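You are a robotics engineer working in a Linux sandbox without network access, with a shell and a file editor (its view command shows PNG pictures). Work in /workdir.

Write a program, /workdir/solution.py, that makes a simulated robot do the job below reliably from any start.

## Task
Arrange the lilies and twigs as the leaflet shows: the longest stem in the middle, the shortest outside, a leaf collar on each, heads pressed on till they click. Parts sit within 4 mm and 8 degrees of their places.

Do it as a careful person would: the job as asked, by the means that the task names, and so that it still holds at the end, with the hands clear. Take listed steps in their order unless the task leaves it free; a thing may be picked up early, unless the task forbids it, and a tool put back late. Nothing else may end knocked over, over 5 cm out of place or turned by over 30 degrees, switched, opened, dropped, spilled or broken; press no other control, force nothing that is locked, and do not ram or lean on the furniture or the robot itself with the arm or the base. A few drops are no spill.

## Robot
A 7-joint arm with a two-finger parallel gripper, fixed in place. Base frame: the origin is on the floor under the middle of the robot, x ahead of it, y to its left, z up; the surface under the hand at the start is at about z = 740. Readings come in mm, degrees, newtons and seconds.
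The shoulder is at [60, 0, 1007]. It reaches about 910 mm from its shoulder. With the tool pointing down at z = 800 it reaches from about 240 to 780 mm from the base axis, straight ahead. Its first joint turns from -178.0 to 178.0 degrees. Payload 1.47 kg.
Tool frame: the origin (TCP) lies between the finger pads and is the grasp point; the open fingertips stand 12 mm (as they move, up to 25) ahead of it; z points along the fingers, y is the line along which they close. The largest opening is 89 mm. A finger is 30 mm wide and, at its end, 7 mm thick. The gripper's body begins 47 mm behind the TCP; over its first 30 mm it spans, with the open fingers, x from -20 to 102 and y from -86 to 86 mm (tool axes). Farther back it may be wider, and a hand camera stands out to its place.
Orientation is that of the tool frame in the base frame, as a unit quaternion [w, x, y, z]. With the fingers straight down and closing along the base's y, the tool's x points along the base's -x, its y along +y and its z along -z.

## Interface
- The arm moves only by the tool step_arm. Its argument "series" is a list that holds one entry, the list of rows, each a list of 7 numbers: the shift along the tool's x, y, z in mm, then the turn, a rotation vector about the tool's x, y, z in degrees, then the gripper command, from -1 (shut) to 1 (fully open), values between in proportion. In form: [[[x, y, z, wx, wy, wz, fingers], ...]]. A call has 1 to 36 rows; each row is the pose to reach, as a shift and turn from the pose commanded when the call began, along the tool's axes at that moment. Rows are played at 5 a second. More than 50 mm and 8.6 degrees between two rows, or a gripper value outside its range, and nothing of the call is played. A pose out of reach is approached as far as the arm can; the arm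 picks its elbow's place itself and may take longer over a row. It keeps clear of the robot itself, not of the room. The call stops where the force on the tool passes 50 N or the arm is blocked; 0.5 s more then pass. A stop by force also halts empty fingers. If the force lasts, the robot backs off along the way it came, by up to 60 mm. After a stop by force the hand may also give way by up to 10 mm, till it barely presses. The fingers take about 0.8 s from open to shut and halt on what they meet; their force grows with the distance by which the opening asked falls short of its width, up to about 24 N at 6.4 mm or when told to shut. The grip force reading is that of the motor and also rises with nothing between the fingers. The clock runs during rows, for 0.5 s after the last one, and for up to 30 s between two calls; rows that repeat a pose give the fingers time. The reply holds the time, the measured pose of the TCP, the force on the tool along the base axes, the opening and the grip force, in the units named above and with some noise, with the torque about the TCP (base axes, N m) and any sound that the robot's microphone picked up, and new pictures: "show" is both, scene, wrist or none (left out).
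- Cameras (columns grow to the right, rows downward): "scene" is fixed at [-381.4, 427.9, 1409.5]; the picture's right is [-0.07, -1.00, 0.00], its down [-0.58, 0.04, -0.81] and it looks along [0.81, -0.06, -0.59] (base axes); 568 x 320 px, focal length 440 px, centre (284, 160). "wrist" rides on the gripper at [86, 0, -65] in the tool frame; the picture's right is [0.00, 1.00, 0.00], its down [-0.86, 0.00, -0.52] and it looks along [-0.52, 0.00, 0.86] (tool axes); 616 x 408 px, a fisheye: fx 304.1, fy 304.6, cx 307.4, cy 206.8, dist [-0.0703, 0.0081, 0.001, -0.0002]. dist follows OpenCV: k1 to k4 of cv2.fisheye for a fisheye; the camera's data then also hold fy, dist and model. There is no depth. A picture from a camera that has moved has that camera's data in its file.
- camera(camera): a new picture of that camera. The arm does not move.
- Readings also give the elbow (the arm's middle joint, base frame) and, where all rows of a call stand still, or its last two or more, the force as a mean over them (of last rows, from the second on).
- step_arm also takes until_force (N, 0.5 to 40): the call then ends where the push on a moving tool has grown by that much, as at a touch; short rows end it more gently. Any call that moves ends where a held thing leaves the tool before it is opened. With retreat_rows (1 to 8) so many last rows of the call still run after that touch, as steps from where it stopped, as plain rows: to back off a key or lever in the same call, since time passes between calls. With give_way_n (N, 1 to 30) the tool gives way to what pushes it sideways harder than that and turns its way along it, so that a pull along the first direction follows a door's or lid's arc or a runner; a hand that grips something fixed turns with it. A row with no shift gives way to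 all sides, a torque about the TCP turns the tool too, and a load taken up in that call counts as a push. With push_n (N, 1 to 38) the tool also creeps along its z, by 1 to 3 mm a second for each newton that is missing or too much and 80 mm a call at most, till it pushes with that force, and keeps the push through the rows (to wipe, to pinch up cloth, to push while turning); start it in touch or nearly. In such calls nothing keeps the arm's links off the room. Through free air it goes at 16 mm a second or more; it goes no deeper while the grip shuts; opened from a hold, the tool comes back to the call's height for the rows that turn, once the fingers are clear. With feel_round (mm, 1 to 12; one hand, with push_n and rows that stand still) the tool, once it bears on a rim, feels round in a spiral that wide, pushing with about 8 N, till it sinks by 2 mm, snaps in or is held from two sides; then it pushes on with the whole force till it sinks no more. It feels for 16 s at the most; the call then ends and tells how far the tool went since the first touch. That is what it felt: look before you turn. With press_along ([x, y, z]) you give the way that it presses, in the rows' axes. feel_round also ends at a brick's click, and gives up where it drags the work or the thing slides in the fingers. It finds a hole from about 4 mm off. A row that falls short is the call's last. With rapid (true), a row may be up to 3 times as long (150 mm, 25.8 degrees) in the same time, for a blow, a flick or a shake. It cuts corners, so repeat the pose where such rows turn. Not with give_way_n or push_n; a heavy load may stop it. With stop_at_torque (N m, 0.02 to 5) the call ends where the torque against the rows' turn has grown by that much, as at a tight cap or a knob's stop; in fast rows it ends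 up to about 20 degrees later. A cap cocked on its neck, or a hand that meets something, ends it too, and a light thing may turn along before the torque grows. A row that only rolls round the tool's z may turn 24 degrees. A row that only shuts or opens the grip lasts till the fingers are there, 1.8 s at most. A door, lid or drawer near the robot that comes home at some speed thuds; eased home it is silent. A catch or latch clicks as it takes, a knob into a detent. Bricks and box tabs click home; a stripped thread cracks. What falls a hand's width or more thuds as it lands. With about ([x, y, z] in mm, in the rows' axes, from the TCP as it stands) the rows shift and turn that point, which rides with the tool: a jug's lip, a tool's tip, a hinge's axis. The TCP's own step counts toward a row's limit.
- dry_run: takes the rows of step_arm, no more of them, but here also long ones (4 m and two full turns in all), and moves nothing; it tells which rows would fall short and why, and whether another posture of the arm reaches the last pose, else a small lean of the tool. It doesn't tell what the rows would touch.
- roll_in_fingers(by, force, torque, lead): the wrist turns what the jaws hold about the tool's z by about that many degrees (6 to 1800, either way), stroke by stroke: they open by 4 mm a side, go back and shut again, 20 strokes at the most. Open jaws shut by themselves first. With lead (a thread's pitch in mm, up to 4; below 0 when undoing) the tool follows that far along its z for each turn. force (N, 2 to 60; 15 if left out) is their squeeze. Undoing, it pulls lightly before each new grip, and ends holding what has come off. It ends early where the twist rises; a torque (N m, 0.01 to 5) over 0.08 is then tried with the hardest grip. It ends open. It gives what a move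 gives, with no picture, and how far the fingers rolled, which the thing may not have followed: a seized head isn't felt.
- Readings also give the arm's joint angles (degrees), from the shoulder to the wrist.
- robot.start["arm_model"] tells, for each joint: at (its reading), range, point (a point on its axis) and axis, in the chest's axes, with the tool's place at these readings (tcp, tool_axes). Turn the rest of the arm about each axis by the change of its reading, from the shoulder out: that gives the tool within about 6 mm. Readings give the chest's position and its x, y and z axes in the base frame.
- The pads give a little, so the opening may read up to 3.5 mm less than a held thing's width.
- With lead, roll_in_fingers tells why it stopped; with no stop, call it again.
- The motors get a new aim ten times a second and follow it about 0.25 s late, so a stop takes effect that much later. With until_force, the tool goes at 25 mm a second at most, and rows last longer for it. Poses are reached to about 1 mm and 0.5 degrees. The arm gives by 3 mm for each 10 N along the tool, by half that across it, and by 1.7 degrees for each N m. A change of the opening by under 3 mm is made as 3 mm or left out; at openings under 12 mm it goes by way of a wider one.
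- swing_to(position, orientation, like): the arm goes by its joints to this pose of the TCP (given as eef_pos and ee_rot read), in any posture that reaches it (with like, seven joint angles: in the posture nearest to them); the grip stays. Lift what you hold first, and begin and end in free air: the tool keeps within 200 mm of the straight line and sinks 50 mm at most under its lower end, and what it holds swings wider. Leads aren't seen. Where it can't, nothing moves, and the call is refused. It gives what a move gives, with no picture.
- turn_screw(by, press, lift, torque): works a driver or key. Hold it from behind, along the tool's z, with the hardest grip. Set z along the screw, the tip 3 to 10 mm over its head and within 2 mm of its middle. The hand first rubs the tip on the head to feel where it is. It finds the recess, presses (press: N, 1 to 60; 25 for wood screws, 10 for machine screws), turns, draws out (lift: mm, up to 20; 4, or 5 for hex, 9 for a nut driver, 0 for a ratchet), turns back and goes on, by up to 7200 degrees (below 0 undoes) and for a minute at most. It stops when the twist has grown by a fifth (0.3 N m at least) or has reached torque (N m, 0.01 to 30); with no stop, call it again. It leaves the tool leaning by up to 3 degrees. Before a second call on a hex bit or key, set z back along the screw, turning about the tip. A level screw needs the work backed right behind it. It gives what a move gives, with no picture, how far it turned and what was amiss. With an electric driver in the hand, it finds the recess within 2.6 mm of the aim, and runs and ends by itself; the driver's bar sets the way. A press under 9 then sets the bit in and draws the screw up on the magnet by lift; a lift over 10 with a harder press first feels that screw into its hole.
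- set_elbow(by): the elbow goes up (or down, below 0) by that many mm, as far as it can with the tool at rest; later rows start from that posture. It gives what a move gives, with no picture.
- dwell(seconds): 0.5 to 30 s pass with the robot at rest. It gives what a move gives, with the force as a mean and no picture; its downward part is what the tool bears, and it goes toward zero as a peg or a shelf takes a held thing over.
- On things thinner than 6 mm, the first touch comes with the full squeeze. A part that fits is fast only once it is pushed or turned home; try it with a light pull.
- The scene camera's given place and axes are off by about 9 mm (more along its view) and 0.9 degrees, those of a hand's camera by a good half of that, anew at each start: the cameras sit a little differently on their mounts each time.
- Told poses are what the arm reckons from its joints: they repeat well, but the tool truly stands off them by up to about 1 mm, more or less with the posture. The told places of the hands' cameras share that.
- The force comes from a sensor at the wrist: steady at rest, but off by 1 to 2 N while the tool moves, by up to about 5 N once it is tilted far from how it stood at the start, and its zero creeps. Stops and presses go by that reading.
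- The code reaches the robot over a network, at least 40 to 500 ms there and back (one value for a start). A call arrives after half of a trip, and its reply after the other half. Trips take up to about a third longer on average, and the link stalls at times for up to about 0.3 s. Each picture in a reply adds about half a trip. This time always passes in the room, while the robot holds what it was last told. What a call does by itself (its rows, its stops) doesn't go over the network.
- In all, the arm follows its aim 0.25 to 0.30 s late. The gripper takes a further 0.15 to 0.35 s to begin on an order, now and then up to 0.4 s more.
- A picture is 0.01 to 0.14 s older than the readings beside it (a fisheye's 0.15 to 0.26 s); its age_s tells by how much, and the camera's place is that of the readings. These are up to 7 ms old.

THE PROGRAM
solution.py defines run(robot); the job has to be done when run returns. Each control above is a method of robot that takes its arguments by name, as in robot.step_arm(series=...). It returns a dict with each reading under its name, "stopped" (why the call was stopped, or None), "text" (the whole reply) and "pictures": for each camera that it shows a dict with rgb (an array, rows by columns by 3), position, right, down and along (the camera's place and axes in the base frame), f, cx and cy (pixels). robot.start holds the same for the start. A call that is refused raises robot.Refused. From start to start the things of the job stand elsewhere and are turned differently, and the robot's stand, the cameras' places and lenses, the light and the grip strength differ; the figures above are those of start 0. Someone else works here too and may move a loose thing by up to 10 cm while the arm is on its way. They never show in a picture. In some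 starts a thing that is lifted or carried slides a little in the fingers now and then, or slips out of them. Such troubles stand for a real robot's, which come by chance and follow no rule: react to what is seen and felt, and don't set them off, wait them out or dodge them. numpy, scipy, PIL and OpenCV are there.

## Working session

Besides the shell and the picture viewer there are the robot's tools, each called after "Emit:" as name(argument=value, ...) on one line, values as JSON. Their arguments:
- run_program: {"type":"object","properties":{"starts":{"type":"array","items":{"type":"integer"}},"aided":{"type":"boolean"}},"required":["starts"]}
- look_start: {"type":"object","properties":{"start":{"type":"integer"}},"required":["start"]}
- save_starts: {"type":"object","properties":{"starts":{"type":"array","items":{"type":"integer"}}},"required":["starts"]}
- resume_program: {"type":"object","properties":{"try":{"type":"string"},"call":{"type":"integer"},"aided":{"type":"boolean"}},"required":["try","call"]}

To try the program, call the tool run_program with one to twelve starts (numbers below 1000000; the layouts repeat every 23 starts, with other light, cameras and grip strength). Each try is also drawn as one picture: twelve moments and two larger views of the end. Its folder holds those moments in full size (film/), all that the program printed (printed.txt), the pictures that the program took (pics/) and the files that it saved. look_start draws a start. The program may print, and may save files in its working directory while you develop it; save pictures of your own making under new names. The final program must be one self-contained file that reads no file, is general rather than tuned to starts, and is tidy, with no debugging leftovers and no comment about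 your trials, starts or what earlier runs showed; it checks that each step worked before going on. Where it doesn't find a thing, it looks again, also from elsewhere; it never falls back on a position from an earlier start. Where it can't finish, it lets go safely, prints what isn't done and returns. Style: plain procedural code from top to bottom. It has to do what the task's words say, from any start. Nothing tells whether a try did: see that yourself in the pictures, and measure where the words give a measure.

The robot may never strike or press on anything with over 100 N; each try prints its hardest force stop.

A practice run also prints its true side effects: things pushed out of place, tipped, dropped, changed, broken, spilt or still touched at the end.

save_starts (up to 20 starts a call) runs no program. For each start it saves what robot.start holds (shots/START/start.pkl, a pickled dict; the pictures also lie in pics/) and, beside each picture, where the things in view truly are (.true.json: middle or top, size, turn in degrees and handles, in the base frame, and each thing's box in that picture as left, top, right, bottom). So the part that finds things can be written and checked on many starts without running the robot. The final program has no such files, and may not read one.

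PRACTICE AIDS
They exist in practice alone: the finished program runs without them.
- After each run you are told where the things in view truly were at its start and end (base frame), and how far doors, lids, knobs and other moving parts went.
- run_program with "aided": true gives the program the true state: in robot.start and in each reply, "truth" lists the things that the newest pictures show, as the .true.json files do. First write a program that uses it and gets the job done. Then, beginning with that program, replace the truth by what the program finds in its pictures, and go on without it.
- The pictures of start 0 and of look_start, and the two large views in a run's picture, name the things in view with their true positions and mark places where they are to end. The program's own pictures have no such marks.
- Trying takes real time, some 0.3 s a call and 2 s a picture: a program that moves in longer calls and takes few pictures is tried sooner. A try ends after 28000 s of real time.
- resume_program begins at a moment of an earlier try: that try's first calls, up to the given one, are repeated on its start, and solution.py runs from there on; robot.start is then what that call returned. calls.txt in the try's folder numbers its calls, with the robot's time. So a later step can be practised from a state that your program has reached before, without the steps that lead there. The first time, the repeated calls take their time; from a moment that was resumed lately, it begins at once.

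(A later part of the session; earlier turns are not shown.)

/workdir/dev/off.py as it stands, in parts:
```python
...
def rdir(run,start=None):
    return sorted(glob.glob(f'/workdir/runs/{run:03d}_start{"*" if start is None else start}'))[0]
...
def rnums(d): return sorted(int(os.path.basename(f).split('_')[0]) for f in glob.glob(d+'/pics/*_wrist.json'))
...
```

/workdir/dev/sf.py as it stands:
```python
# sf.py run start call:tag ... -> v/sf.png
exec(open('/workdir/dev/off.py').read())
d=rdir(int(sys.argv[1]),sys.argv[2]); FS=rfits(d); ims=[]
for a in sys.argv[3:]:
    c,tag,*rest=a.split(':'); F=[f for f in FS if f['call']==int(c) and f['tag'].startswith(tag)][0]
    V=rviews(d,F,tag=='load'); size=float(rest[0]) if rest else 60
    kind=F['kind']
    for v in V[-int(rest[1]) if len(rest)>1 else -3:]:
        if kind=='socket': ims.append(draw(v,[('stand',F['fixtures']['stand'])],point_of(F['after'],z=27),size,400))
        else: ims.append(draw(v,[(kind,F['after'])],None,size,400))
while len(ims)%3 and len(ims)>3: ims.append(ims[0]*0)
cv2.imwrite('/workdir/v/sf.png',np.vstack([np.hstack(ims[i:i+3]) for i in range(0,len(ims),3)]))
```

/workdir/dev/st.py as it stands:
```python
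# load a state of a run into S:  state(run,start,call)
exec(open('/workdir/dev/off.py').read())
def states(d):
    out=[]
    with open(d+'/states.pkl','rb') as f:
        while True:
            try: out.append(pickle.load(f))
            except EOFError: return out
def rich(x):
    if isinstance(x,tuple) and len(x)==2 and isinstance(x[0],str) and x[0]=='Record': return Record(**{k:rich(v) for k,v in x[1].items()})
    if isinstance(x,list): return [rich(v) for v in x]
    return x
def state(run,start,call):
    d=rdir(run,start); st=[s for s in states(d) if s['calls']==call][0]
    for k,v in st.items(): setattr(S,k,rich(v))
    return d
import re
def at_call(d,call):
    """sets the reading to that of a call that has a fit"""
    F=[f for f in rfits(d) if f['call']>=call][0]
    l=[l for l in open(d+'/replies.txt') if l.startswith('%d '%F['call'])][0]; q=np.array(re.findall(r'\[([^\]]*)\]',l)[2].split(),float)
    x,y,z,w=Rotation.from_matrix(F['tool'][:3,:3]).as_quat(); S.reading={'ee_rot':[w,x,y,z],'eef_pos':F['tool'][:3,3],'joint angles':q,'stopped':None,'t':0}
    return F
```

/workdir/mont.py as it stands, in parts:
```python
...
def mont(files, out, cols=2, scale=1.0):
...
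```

View /workdir/runs/028_start50/film.png

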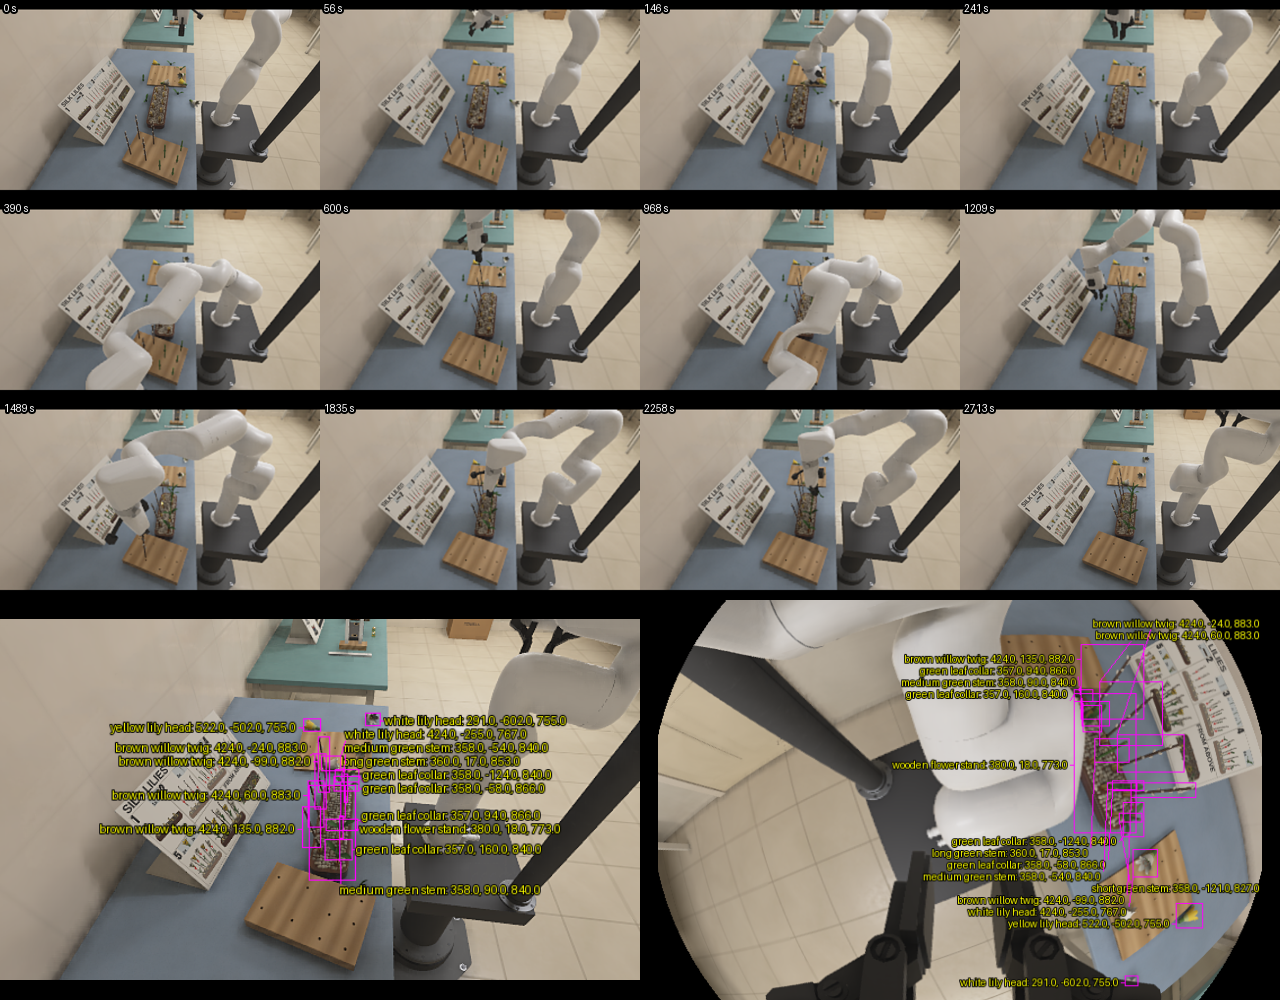

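```bash
cd /workdir && W=190 ./lg 28 50 13 13 | tail -48 | cut -c1-170; awk '$1>=896 && $1<=903' runs/028_start50/replies.txt | cut -c1-200; python dev/t18.py 28 50 467 collar; cat dev/t18.py; python dev/sf.py 28 50 412:anew:70:2 568:part:70:2 727:part:70:2
```

```text
plan collar [420. 460.4 750.2] n 47 (([12., 14., -15., -8., 2.]), '37+31', ([51.3, 49.3, 0. , 64.1, 1.1, 81.2, 3.8]))
 fit part collar #885 p232 d [1. -0.5 0.9 -5.5 2.1 -6. ] score 0.57 ERR [15.6 15.5 -1.7] tilt 6/177 yaw -139/47.0
 found collar True [420. 460.4 748. ] 0.58 [0.1 -0.1 1. ]
plan collar [419.4 458.9 751. ] n 45 (([12., 14., -15., -8., 2.]), '50+31', ([47.9, 44.7, 0.2, 72.2, 7.1, 75.4, 3.5]))
 fit part collar #888 p233 d [1.1 -0.1 -0. -1. -0.9 0.6] score 0.62 ERR [15. 14.9 -1.8] tilt 7/177 yaw -138/47.0
 found collar True [422.4 461.9 748. ] 0.61 [0.1 -0.1 1. ]
plan collar [418.8 458.2 750.9] n 51 (([12., 14., -15., -8., 2.]), '42+31', ([47.5, 45.7, 0.1, 70.4, 7.9, 77.1, 2.1]))
gap 14.4 14 [0.4 -0.9 -0.2 0.5 -0.1 0.1]
 fit load collar #896 p235 d [4. 0.4 -1.4 -0.6 4.7 0.4] score 0.42 0.50 ERR [26.2 -2.8 -2. ] tilt 3/173 yaw 171/-3.0
 fit stand stand #896 p235 d [-0.2 0.4 0. 0. 0. -0. ] score 0.20 0.20 2.00 
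 fit placed2 long #896 p235 d [0.1 0.1 0. 0.2 -0.3 0. ] score 0.80 1.00 ERR [-1.5 -0. -0. ] tilt 2/3 yaw -45/-146.0
 fit load collar #899 p237 d [0.4 0.1 -0.1 -0.3 0.2 0.1] score 0.44 0.47 ERR [26.5 -3.6 0.2] tilt 2/172 yaw 170/-4.0
 fit stand stand #899 p237 d [0.1 0. 0. 0. 0. -0.1] score 0.20 0.20 4.00 
 fit placed2 long #899 p237 d [-0.1 -0.1 0. -0.1 0. -0. ] score 0.79 1.00 ERR [-1.6 -0.1 -0. ] tilt 2/3 yaw -45/-146.0
 call 901 stopped in row 9: the held thing left the tool; the commanded pose is now the measured one ['heard: thud']
TROUBLE the leaf collar slipped out of the fingers 
=== step 13 [('collar', 2, 80)] call 901 t 2413 real 1862
 found collar True [330.3 203.2 748. ] 0.78 [0. 0.4 0.9]
 found collar True [357.3 176.2 790. ] 0.78 [-0. 0.2 1. ]
 found collar True [210.3 -51.8 748. ] 0.77 [-0.2 0.2 1. ]
plan collar [207.1 -46. 755.8] n 34 (([12., 14., 30., -8., 0.]), '181+62', ([-96.2, 90.4, 108.5, 159.1, -59.4, 119.5, -113.8]))
untwist [18.1 5.7 4. 86.6 -10.2 107.1 -103.6] [-96.2 -14. 108.5 87. 0. 106. -113.8]
gone collar [207.1 -46. 755.8]
TROUBLE the leaf collar has been moved 
=== step 13 [('collar', 2, 80)] call 912 t 2449 real 1885
untwist [-130.2 23.7 135.9 86.2 -17.8 109.3 14.2] [-15.5 -14. -0. 87. 0. 106. -3. ]
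 found collar True [284.1 181. 748. ] 0.26 [0.1 0.1 1. ]
 found collar True [269.1 157. 748. ] 0.26 [-0. 0.2 1. ]
 found collar False [284.1 181. 748. ] 0.37 [-0.5 -0.3 -0.8]
 found collar False [269.1 157. 748. ] 0.37 [0.9 0.3 0.3]
untwist [10.8 -36.8 -50.2 84.1 -32.5 117.4 -113.4] [-83.7 -14. 2.6 87. 0. 106. -145.5]
 found collar True [307.1 210. 748. ] 0.30 [-0.4 0.3 0.9]
 found collar True [328.1 207. 748. ] 0.32 [0.2 -0.7 0.7]
 found collar True [415.1 90. 790. ] 0.19 [-0.1 0. 1. ]
 found collar True [406.1 75. 790. ] 0.18 [-0.1 -0. 1. ]
 found collar True [385.1 135. 790. ] 0.33 [0.2 -0.2 1. ]
 found collar True [433.1 117. 748. ] 0.34 [-0.1 -0.2 1. ]
 found collar False [307.1 210. 748. ] 0.42 [0.7 -0.7 0.1]
 found collar False [328.1 207. 748. ] 0.36 [-0.9 -0.1 0.3]
 found collar False [415.1 90. 790. ] 0.26 [-0.3 -0.1 -0.9]
 found collar False [406.1 75. 790. ] 0.24 [-0.3 -0.1 -1. ]
 found collar False [385.1 135. 790. ] 0.62 [0.5 -0.5 -0.7]
 found collar False [433.1 117. 748. ] 0.54 [-0.4 0. -0.9]
TROUBLE no leaf collar is to be seen 
=== step 13 [('collar', 2, 80)] call 950 t 2580 real 1986
TROUBLE no leaf collar is to be seen 
=== step 13 [('collar', 2, 80)] call 971 t 2646 real 2049
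TROUBLE no leaf collar is to be seen 
896 2402.6 [366.0, 46.4, 1003.8] [0.0, -0.5, -0.6] 14.4 26.3 [  8. -22.  -2. 131.   4.  84.  15.] None []
897 2404.9 [353.5, 15.2, 1005.2] [0.0, -0.6, -0.2] 14.4 26.7 [  6. -30.  -4. 137.   1.  80.  12.] None []
898 2406.5 [352.1, -4.2, 975.2] [0.0, -0.7, -0.4] 14.4 25.9 [  4. -29.  -6. 141.  -0.  76.   9.] None []
899 2408.2 [358.3, 35.5, 976.7] [0.3, -0.8, -0.4] 14.4 26.0 [  7. -28.  -2. 140.   3.  75.  14.] None []
900 2410.7 [354.1, 15.8, 967.4] [-0.2, -0.7, -0.5] 14.4 25.9 [  6. -28.  -4. 142.   1.  74.  12.] None []
901 2413.4 [355.3, 15.2, 953.4] [0.0, -0.7, 0.6] 0.0 21.5 [  6. -27.  -4. 144.   1.  71.  11.] stopped in row 9: the held thing left the tool; the commanded pose is now the measured one ['heard: thud'
902 2416.6 [359.4, 13.6, 1012.8] [0.3, -0.5, -0.5] 0.0 20.9 [  5. -28.  -4. 135.   1.  81.  12.] None []
903 2418.5 [461.3, 19.3, 1035.1] [-0.1, -0.6, -0.5] 0.0 21.0 [  8. -16.  -4. 123.  -1.  72.   1.] None []
[542.36 -33.01 758.42] [-0.01  0.01 -1.  ]
   w14:0 w14:0 w14:0 w84:0 w14:0 w18:0 w18:0 w4:0 w4:0 w4:0 w4:0
   w14:0 w14:0 w14:0 w84:0 w14:0 w18:0 w18:0 w4:0 w4:0 w4:0 w4:0
   w14:0 w14:0 w14:0 w84:0 w14:0 w18:0 w18:0 w4:0 w4:0 w4:0 w4:0
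   w14:0 w14:0 w14:0 w84:0 w14:0 w18:0 w18:0 w4:0 w4:0 w4:0 w4:0
   w14:0 w14:0 w14:0 w84:0 w14:0 w18:0 w18:0 w4:0 w4:0 w4:0 w4:0
   w14:0 w14:0 w14:0 w84:0 w14:0 w18:0 w18:0 w4:0 w4:0 w4:0 w4:0
   w14:0 w14:0 w14:0 w84:0 w14:0 w18:0 w18:0 w4:0 w4:0 w4:0 w4:0
   w14:0 w14:0 w14:0 w84:0 w14:0 w18:0 w18:0 w4:0 w4:0 w4:0 w4:0
# grasps on a lying part under pose noise: t18.py run start call kind
exec(open('/workdir/dev/st.py').read())
state(int(sys.argv[1]),sys.argv[2],int(sys.argv[3])); kind=sys.argv[4]
rng=np.random.default_rng(1)
for part in [p for p in S.parts if p.kind==kind and p.step is None and (p.pose[2,2]<0.8)]:
    base=part.pose; print(middle_of(part),base[2,:3])
    for k in range(8):
        part.pose=pose_of(rng.normal(0,0.8,3)*(k>0))@base@shift(z=12)@turn(*rng.normal(0,3,3)*(k>0))@shift(z=-12); part.tried=[]
        out=[]
        for way in (collar_holds() if kind=='collar' else head_holds()):
            g=free_grasps(part,way,False); out.append('w%.0f:%d%s'%(way.width,len(g),'(%.0f)'%min(x.cost for x in g) if g else ''))
        print('  ',' '.join(out))
    part.pose=base
```

View /workdir/v/sf.png

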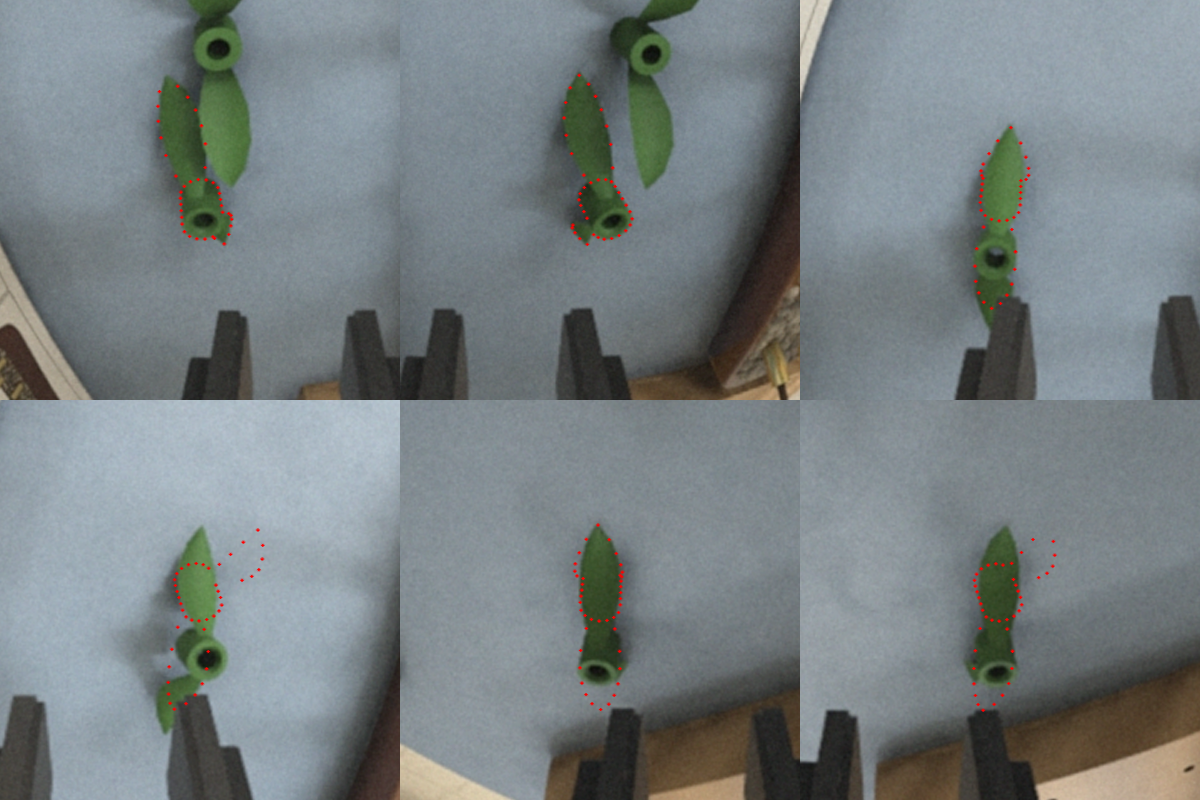

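```bash
cd /workdir && awk '$1>=901 && $1<=925' runs/028_start50/replies.txt | cut -c1-130; python - <<'E'
exec(open('/workdir/dev/st.py').read())
d=rdir(28,50)
n=rnums(d); print(len(n))
mont([f'{d}/pics/{n[k]:03d}_wrist.png' for k in (237,238,239,240,241,244)],'v/a.png',2)
E
```

```text
901 2413.4 [355.3, 15.2, 953.4] [0.0, -0.7, 0.6] 0.0 21.5 [  6. -27.  -4. 144.   1.  71.  11.] stopped in row 9: the held thing le
902 2416.6 [359.4, 13.6, 1012.8] [0.3, -0.5, -0.5] 0.0 20.9 [  5. -28.  -4. 135.   1.  81.  12.] None []
903 2418.5 [461.3, 19.3, 1035.1] [-0.1, -0.6, -0.5] 0.0 21.0 [  8. -16.  -4. 123.  -1.  72.   1.] None []
904 2420.3 [461.8, -46.7, 1034.6] [0.2, -0.5, -0.4] 0.0 21.1 [  4. -17. -10. 123.  -3.  71.  -6.] None []
905 2422.7 [458.3, 85.8, 1034.7] [0.0, -0.8, -0.4] 0.0 21.4 [ 10. -15.   2. 122.   0.  71.  10.] None []
906 2428.2 [458.3, 85.6, 1034.6] [-0.1, -0.7, -0.4] 24.8 0.0 [ 10. -15.   2. 122.   0.  71.   9.] None []
907 2436.0 [463.2, 113.6, 1102.6] [-0.3, -0.7, -0.6] 24.8 0.0 [  18.    6.    4.   87.  -10.  107. -104.] None []
908 2439.2 [462.7, 114.7, 1102.8] [0.3, -0.6, -0.6] 24.8 0.0 [ -94.  -16.  106.   87.    1.  106. -115.] None []
909 2444.5 [229.7, -22.9, 874.6] [0.2, -0.9, -0.3] 24.8 0.0 [-133.   44.  142.  162.  -31.   85. -148.] None []
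910 2445.7 [227.8, -24.3, 835.0] [-0.2, -0.7, -0.4] 24.8 0.1 [-132.   38.  137.  165.  -34.   76. -147.] None []
911 2447.3 [226.2, 7.2, 827.2] [0.2, -0.6, -0.6] 24.8 0.2 [-127.   35.  138.  165.  -30.   72. -143.] None []
912 2449.3 [232.1, -54.7, 843.4] [0.0, -0.5, -0.6] 24.8 0.0 [-136.   41.  135.  164.  -38.   79. -152.] None []
913 2452.5 [248.3, -43.1, 883.9] [0.1, -0.6, -0.6] 24.8 0.1 [-134.   42.  139.  158.  -33.   86. -152.] None []
914 2457.3 [248.6, -42.1, 1104.5] [0.0, -0.8, -0.6] 24.8 0.0 [-120.   48.  149.  124.  -24.  124. -149.] None []
915 2461.9 [379.4, -40.9, 1018.5] [0.3, -0.6, -0.6] 24.8 0.0 [-128.   -9.  121.  105.   -0.  111.  -89.] None []
916 2466.5 [410.8, -98.7, 1234.0] [-0.1, -0.5, -0.7] 24.8 0.1 [-130.   24.  136.   86.  -18.  109.   14.] None []
917 2470.2 [412.0, -97.9, 1232.9] [0.0, -0.4, -0.5] 24.8 0.2 [-15. -14.  -0.  87.  -0. 106.  -3.] None []
918 2473.2 [310.2, -70.4, 1033.8] [0.2, -0.6, -0.3] 24.8 0.0 [-15. -46.  -1. 144.  -0.  80.  -3.] None []
919 2475.0 [295.3, -133.0, 1034.8] [-0.1, -0.5, -0.6] 24.8 0.1 [-18. -44.  -9. 142.  -6.  80. -10.] None []
920 2477.4 [324.1, -4.7, 1034.5] [0.2, -0.9, -0.4] 24.8 0.0 [-11. -45.   7. 143.   5.  80.   6.] None []
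921 2483.1 [262.9, -183.9, 1113.1] [-0.1, -0.5, -0.2] 24.8 0.1 [-36. -40.  -4. 128.  -3.  91.  29.] None []
922 2485.2 [186.8, -215.8, 1113.3] [0.1, -0.6, -0.5] 24.8 0.1 [-23. -49. -20. 129. -16.  96.  29.] None []
923 2487.8 [341.6, -152.2, 1113.2] [-0.2, -0.6, -0.4] 24.8 0.1 [-17. -31.  -7. 122.  -5.  88.  44.] None []
924 2495.4 [117.1, -358.7, 1233.2] [0.4, -0.8, -0.5] 24.8 0.2 [  10.  -38.  -49.   85.  -33.  117. -113.] None []
925 2496.4 [117.8, -360.7, 1232.9] [0.2, -1.0, -0.2] 24.8 0.1 [  11.  -37.  -50.   84.  -32.  117. -113.] None []
248
```

View /workdir/v/a.png

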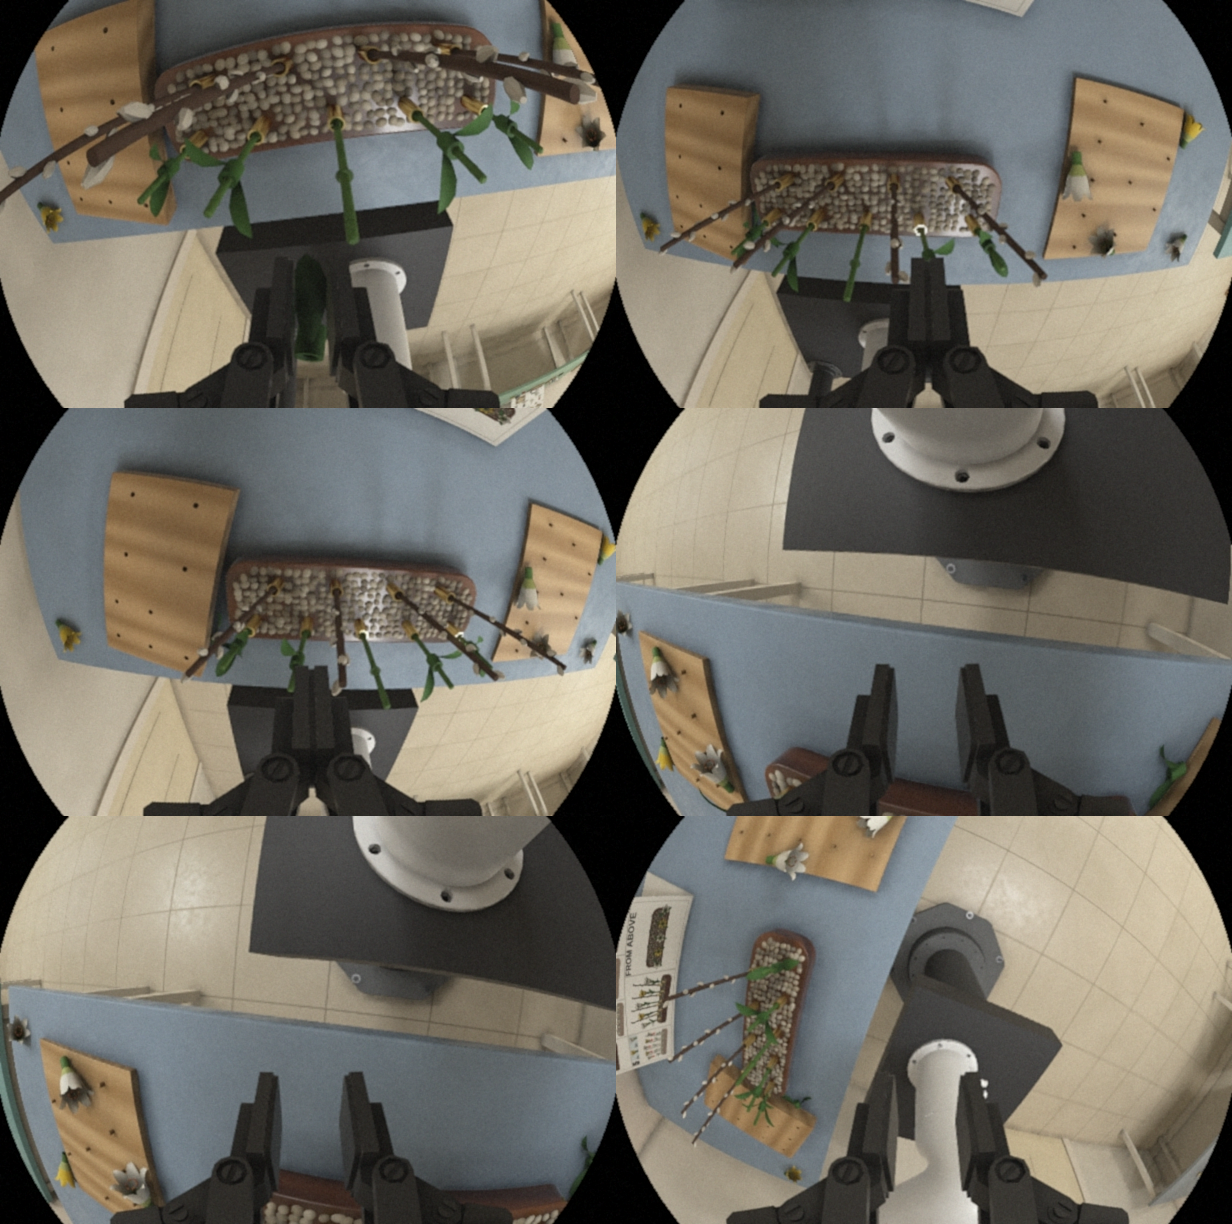

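```bash
cd /workdir && awk '$1>=925' runs/028_start50/replies.txt | cut -c1-150 | head -75; grep -n "untwist" runs/028_start50/log.txt | tail -5
```

```text
925 2496.4 [117.8, -360.7, 1232.9] [0.2, -1.0, -0.2] 24.8 0.1 [  11.  -37.  -50.   84.  -32.  117. -113.] None []
926 2499.1 [118.7, -360.3, 1233.0] [0.5, -0.7, -0.2] 24.8 0.0 [ -79.  -14.   -1.   87.   -1.  106. -144.] None []
927 2502.9 [176.2, -119.0, 1074.3] [0.3, -0.6, -0.4] 24.8 0.1 [ -85.  -40.    4.  136.   22.  117. -146.] None []
928 2504.7 [254.1, -152.8, 1074.1] [-0.2, -0.7, -0.1] 24.8 0.0 [ -83.  -30.   12.  129.   31.  110. -139.] None []
929 2507.3 [100.2, -87.1, 1074.0] [0.1, -0.6, -0.1] 24.8 0.1 [ -93.  -47.   -2.  139.   11.  124. -158.] None []
930 2518.0 [88.3, -115.6, 1114.0] [0.3, -0.8, -0.4] 24.8 0.1 [ -93.  -39.   -4.  128.   10.  127. -159.] None []
931 2520.2 [11.5, -47.9, 1259.2] [0.2, -0.7, 0.0] 24.8 0.0 [ -94.  -35.  -13.   97.   -1.  154. -170.] None []
932 2523.2 [11.5, -48.1, 1259.1] [0.0, -0.6, -0.1] 24.8 0.1 [ -94.  -35.  -13.   97.   -1.  154. -170.] None []
933 2526.4 [11.5, -48.1, 1259.1] [0.3, -0.7, -0.3] 24.8 0.1 [ -94.  -35.  -13.   97.   -1.  154. -170.] None []
934 2529.5 [11.5, -48.1, 1259.1] [0.3, -0.7, 0.1] 24.8 0.1 [ -94.  -35.  -13.   97.   -1.  154. -170.] None []
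935 2532.9 [11.5, -48.1, 1259.1] [0.4, -0.8, 0.0] 24.8 0.1 [ -94.  -35.  -13.   97.   -1.  154. -170.] None []
936 2535.8 [11.5, -48.1, 1259.1] [0.0, -0.6, 0.2] 24.8 0.1 [ -94.  -35.  -13.   97.   -1.  154. -170.] None []
937 2539.2 [11.5, -48.1, 1259.1] [0.1, -0.8, 0.1] 24.8 0.1 [ -94.  -35.  -13.   97.   -1.  154. -170.] None []
938 2542.4 [11.5, -48.1, 1259.1] [0.4, -0.7, -0.1] 24.8 0.0 [ -94.  -35.  -13.   97.   -1.  154. -170.] None []
939 2545.7 [11.5, -48.1, 1259.1] [0.4, -1.0, -0.2] 24.8 0.1 [ -94.  -35.  -13.   97.   -1.  154. -170.] None []
940 2549.0 [11.5, -48.1, 1259.1] [0.3, -0.9, 0.0] 24.8 0.1 [ -94.  -35.  -13.   97.   -1.  154. -170.] None []
941 2552.1 [11.5, -48.1, 1259.1] [0.0, -0.7, 0.2] 24.8 0.1 [ -94.  -35.  -13.   97.   -1.  154. -170.] None []
942 2555.4 [11.5, -48.1, 1259.1] [0.0, -1.0, 0.1] 24.8 0.1 [ -94.  -35.  -13.   97.   -1.  154. -170.] None []
943 2558.5 [11.5, -48.1, 1259.1] [0.1, -0.9, -0.1] 24.8 0.1 [ -94.  -35.  -13.   97.   -1.  154. -170.] None []
944 2562.0 [11.5, -48.1, 1259.1] [0.5, -0.7, 0.2] 24.8 0.1 [ -94.  -35.  -13.   97.   -1.  154. -170.] None []
945 2565.4 [11.5, -48.1, 1259.1] [0.3, -0.8, 0.1] 24.8 0.0 [ -94.  -35.  -13.   97.   -1.  154. -170.] None []
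946 2568.7 [11.5, -48.1, 1259.1] [0.2, -0.9, 0.1] 24.8 0.1 [ -94.  -35.  -13.   97.   -1.  154. -170.] None []
947 2571.5 [11.5, -48.1, 1259.1] [0.3, -0.9, 0.1] 24.8 0.1 [ -94.  -35.  -13.   97.   -1.  154. -170.] None []
948 2574.1 [11.5, -48.1, 1259.1] [0.1, -0.8, 0.0] 24.8 0.1 [ -94.  -35.  -13.   97.   -1.  154. -170.] None []
949 2577.4 [11.5, -48.1, 1259.1] [0.4, -0.8, -0.1] 24.8 0.1 [ -94.  -35.  -13.   97.   -1.  154. -170.] None []
950 2580.1 [11.5, -48.1, 1259.1] [0.3, -0.7, 0.1] 24.8 0.0 [ -94.  -35.  -13.   97.   -1.  154. -170.] None []
951 2581.4 [10.7, -49.4, 1260.0] [0.5, -0.7, 0.3] 24.8 0.0 [ -94.  -35.  -13.   97.   -1.  154. -170.] None []
952 2584.9 [10.8, -49.3, 1260.0] [0.5, -0.6, 0.0] 24.8 0.0 [ -94.  -35.  -13.   97.   -1.  154. -170.] None []
953 2588.0 [10.8, -49.3, 1260.0] [0.2, -0.7, -0.1] 24.8 0.2 [ -94.  -35.  -13.   97.   -1.  154. -170.] None []
954 2591.2 [10.8, -49.3, 1260.0] [0.4, -1.0, 0.0] 24.8 0.2 [ -94.  -35.  -13.   97.   -1.  154. -170.] None []
955 2594.2 [10.8, -49.3, 1260.0] [0.4, -0.9, 0.0] 24.8 0.0 [ -94.  -35.  -13.   97.   -1.  154. -170.] None []
956 2597.4 [10.8, -49.3, 1260.0] [0.3, -1.0, 0.1] 24.8 0.0 [ -94.  -35.  -13.   97.   -1.  154. -170.] None []
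957 2601.0 [10.8, -49.3, 1260.0] [0.2, -0.9, -0.1] 24.8 0.0 [ -94.  -35.  -13.   97.   -1.  154. -170.] None []
958 2604.8 [10.8, -49.3, 1260.0] [0.3, -1.0, 0.1] 24.8 0.1 [ -94.  -35.  -13.   97.   -1.  154. -170.] None []
959 2608.4 [10.8, -49.3, 1260.0] [0.2, -0.8, 0.1] 24.8 0.0 [ -94.  -35.  -13.   97.   -1.  154. -170.] None []
960 2611.8 [10.8, -49.3, 1260.0] [0.3, -0.7, 0.3] 24.8 0.0 [ -94.  -35.  -13.   97.   -1.  154. -170.] None []
961 2615.2 [10.8, -49.3, 1260.0] [0.3, -0.9, 0.1] 24.8 0.0 [ -94.  -35.  -13.   97.   -1.  154. -170.] None []
962 2618.3 [10.8, -49.3, 1260.0] [0.4, -0.8, 0.0] 24.8 0.1 [ -94.  -35.  -13.   97.   -1.  154. -170.] None []
963 2621.5 [10.8, -49.3, 1260.0] [0.4, -1.0, 0.2] 24.8 0.0 [ -94.  -35.  -13.   97.   -1.  154. -170.] None []
964 2624.9 [10.8, -49.3, 1260.0] [0.3, -0.8, 0.0] 24.8 0.1 [ -94.  -35.  -13.   97.   -1.  154. -170.] None []
965 2628.3 [10.8, -49.3, 1260.0] [0.5, -0.6, -0.3] 24.8 0.1 [ -94.  -35.  -13.   97.   -1.  154. -170.] None []
966 2630.9 [10.8, -49.3, 1260.0] [0.4, -0.8, 0.1] 24.8 0.0 [ -94.  -35.  -13.   97.   -1.  154. -170.] None []
967 2633.9 [10.8, -49.3, 1260.0] [0.3, -0.8, 0.2] 24.8 0.0 [ -94.  -35.  -13.   97.   -1.  154. -170.] None []
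968 2636.9 [10.8, -49.3, 1260.0] [0.2, -1.0, 0.2] 24.8 0.1 [ -94.  -35.  -13.   97.   -1.  154. -170.] None []
969 2640.2 [10.8, -49.3, 1260.0] [0.3, -0.9, 0.1] 24.8 0.0 [ -94.  -35.  -13.   97.   -1.  154. -170.] None []
970 2643.2 [10.8, -49.3, 1260.0] [0.3, -1.0, 0.2] 24.8 0.1 [ -94.  -35.  -13.   97.   -1.  154. -170.] None []
971 2646.5 [10.8, -49.3, 1260.0] [0.3, -1.0, 0.0] 24.8 0.1 [ -94.  -35.  -13.   97.   -1.  154. -170.] None []
972 2647.7 [10.8, -49.3, 1260.0] [0.1, -0.8, -0.2] 24.8 0.1 [ -94.  -35.  -13.   97.   -1.  154. -170.] None []
973 2651.0 [10.8, -49.3, 1260.0] [0.3, -1.0, 0.0] 24.8 0.1 [ -94.  -35.  -13.   97.   -1.  154. -170.] None []
974 2654.1 [10.8, -49.3, 1260.0] [0.3, -0.7, 0.1] 24.8 0.0 [ -94.  -35.  -13.   97.   -1.  154. -170.] None []
975 2657.4 [10.8, -49.3, 1260.0] [0.3, -0.8, -0.1] 24.8 0.0 [ -94.  -35.  -13.   97.   -1.  154. -170.] None []
976 2660.6 [10.8, -49.3, 1260.0] [0.4, -0.8, -0.1] 24.8 0.1 [ -94.  -35.  -13.   97.   -1.  154. -170.] None []
977 2664.1 [10.8, -49.3, 1260.0] [0.3, -1.1, -0.1] 24.8 0.0 [ -94.  -35.  -13.   97.   -1.  154. -170.] None []
978 2667.4 [10.8, -49.3, 1260.0] [0.2, -1.0, -0.1] 24.8 0.1 [ -94.  -35.  -13.   97.   -1.  154. -170.] None []
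979 2670.8 [10.8, -49.3, 1260.0] [0.4, -0.9, -0.1] 24.8 0.2 [ -94.  -35.  -13.   97.   -1.  154. -170.] None []
980 2673.9 [10.8, -49.3, 1260.0] [0.3, -0.8, -0.1] 24.8 0.1 [ -94.  -35.  -13.   97.   -1.  154. -170.] None []
981 2676.7 [10.8, -49.3, 1260.0] [0.2, -0.6, -0.1] 24.8 0.1 [ -94.  -35.  -13.   97.   -1.  154. -170.] None []
982 2679.8 [10.8, -49.3, 1260.0] [0.4, -0.8, -0.1] 24.8 0.0 [ -94.  -35.  -13.   97.   -1.  154. -170.] None []
983 2683.2 [10.8, -49.3, 1260.0] [0.2, -0.7, 0.0] 24.8 0.0 [ -94.  -35.  -13.   97.   -1.  154. -170.] None []
984 2686.1 [10.8, -49.3, 1260.0] [0.4, -0.8, 0.0] 24.8 0.0 [ -94.  -35.  -13.   97.   -1.  154. -170.] None []
985 2689.5 [10.8, -49.3, 1260.0] [0.2, -0.9, 0.1] 24.8 0.0 [ -94.  -35.  -13.   97.   -1.  154. -170.] None []
986 2692.7 [10.8, -49.3, 1260.0] [0.2, -0.8, 0.1] 24.8 0.0 [ -94.  -35.  -13.   97.   -1.  154. -170.] None []
987 2696.1 [10.8, -49.3, 1260.0] [0.2, -0.7, 0.0] 24.8 0.1 [ -94.  -35.  -13.   97.   -1.  154. -170.] None []
988 2699.2 [10.8, -49.3, 1260.0] [0.2, -0.7, -0.1] 24.8 0.0 [ -94.  -35.  -13.   97.   -1.  154. -170.] None []
989 2702.6 [10.8, -49.3, 1260.0] [0.3, -0.5, 0.1] 24.8 0.0 [ -94.  -35.  -13.   97.   -1.  154. -170.] None []
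990 2706.0 [10.8, -49.3, 1260.0] [0.3, -0.8, -0.1] 24.8 0.0 [ -94.  -35.  -13.   97.   -1.  154. -170.] None []
991 2709.4 [10.8, -49.3, 1260.0] [0.1, -0.8, -0.1] 24.8 0.0 [ -94.  -35.  -13.   97.   -1.  154. -170.] None []
992 2712.9 [10.8, -49.3, 1260.0] [0.0, -1.0, 0.0] 24.8 0.1 [ -94.  -35.  -13.   97.   -1.  154. -170.] None []
262:untwist [  25.6   10.5   48.7   86.5  -14.9  108.3 -112.9] [ -57.   -14.   117.    87.     0.   106.  -127.6]
280:untwist [ -12.3   56.9 -108.3   81.3   50.5  132.7   79.6] [  60.3  -14.  -121.8   87.     0.   106.   128. ]
521:untwist [  18.1    5.7    4.    86.6  -10.2  107.1 -103.6] [ -96.2  -14.   108.5   87.     0.   106.  -113.8]
525:untwist [-130.2   23.7  135.9   86.2  -17.8  109.3   14.2] [-15.5 -14.   -0.   87.    0.  106.   -3. ]
530:untwist [  10.8  -36.8  -50.2   84.1  -32.5  117.4 -113.4] [ -83.7  -14.     2.6   87.     0.   106.  -145.5]
```

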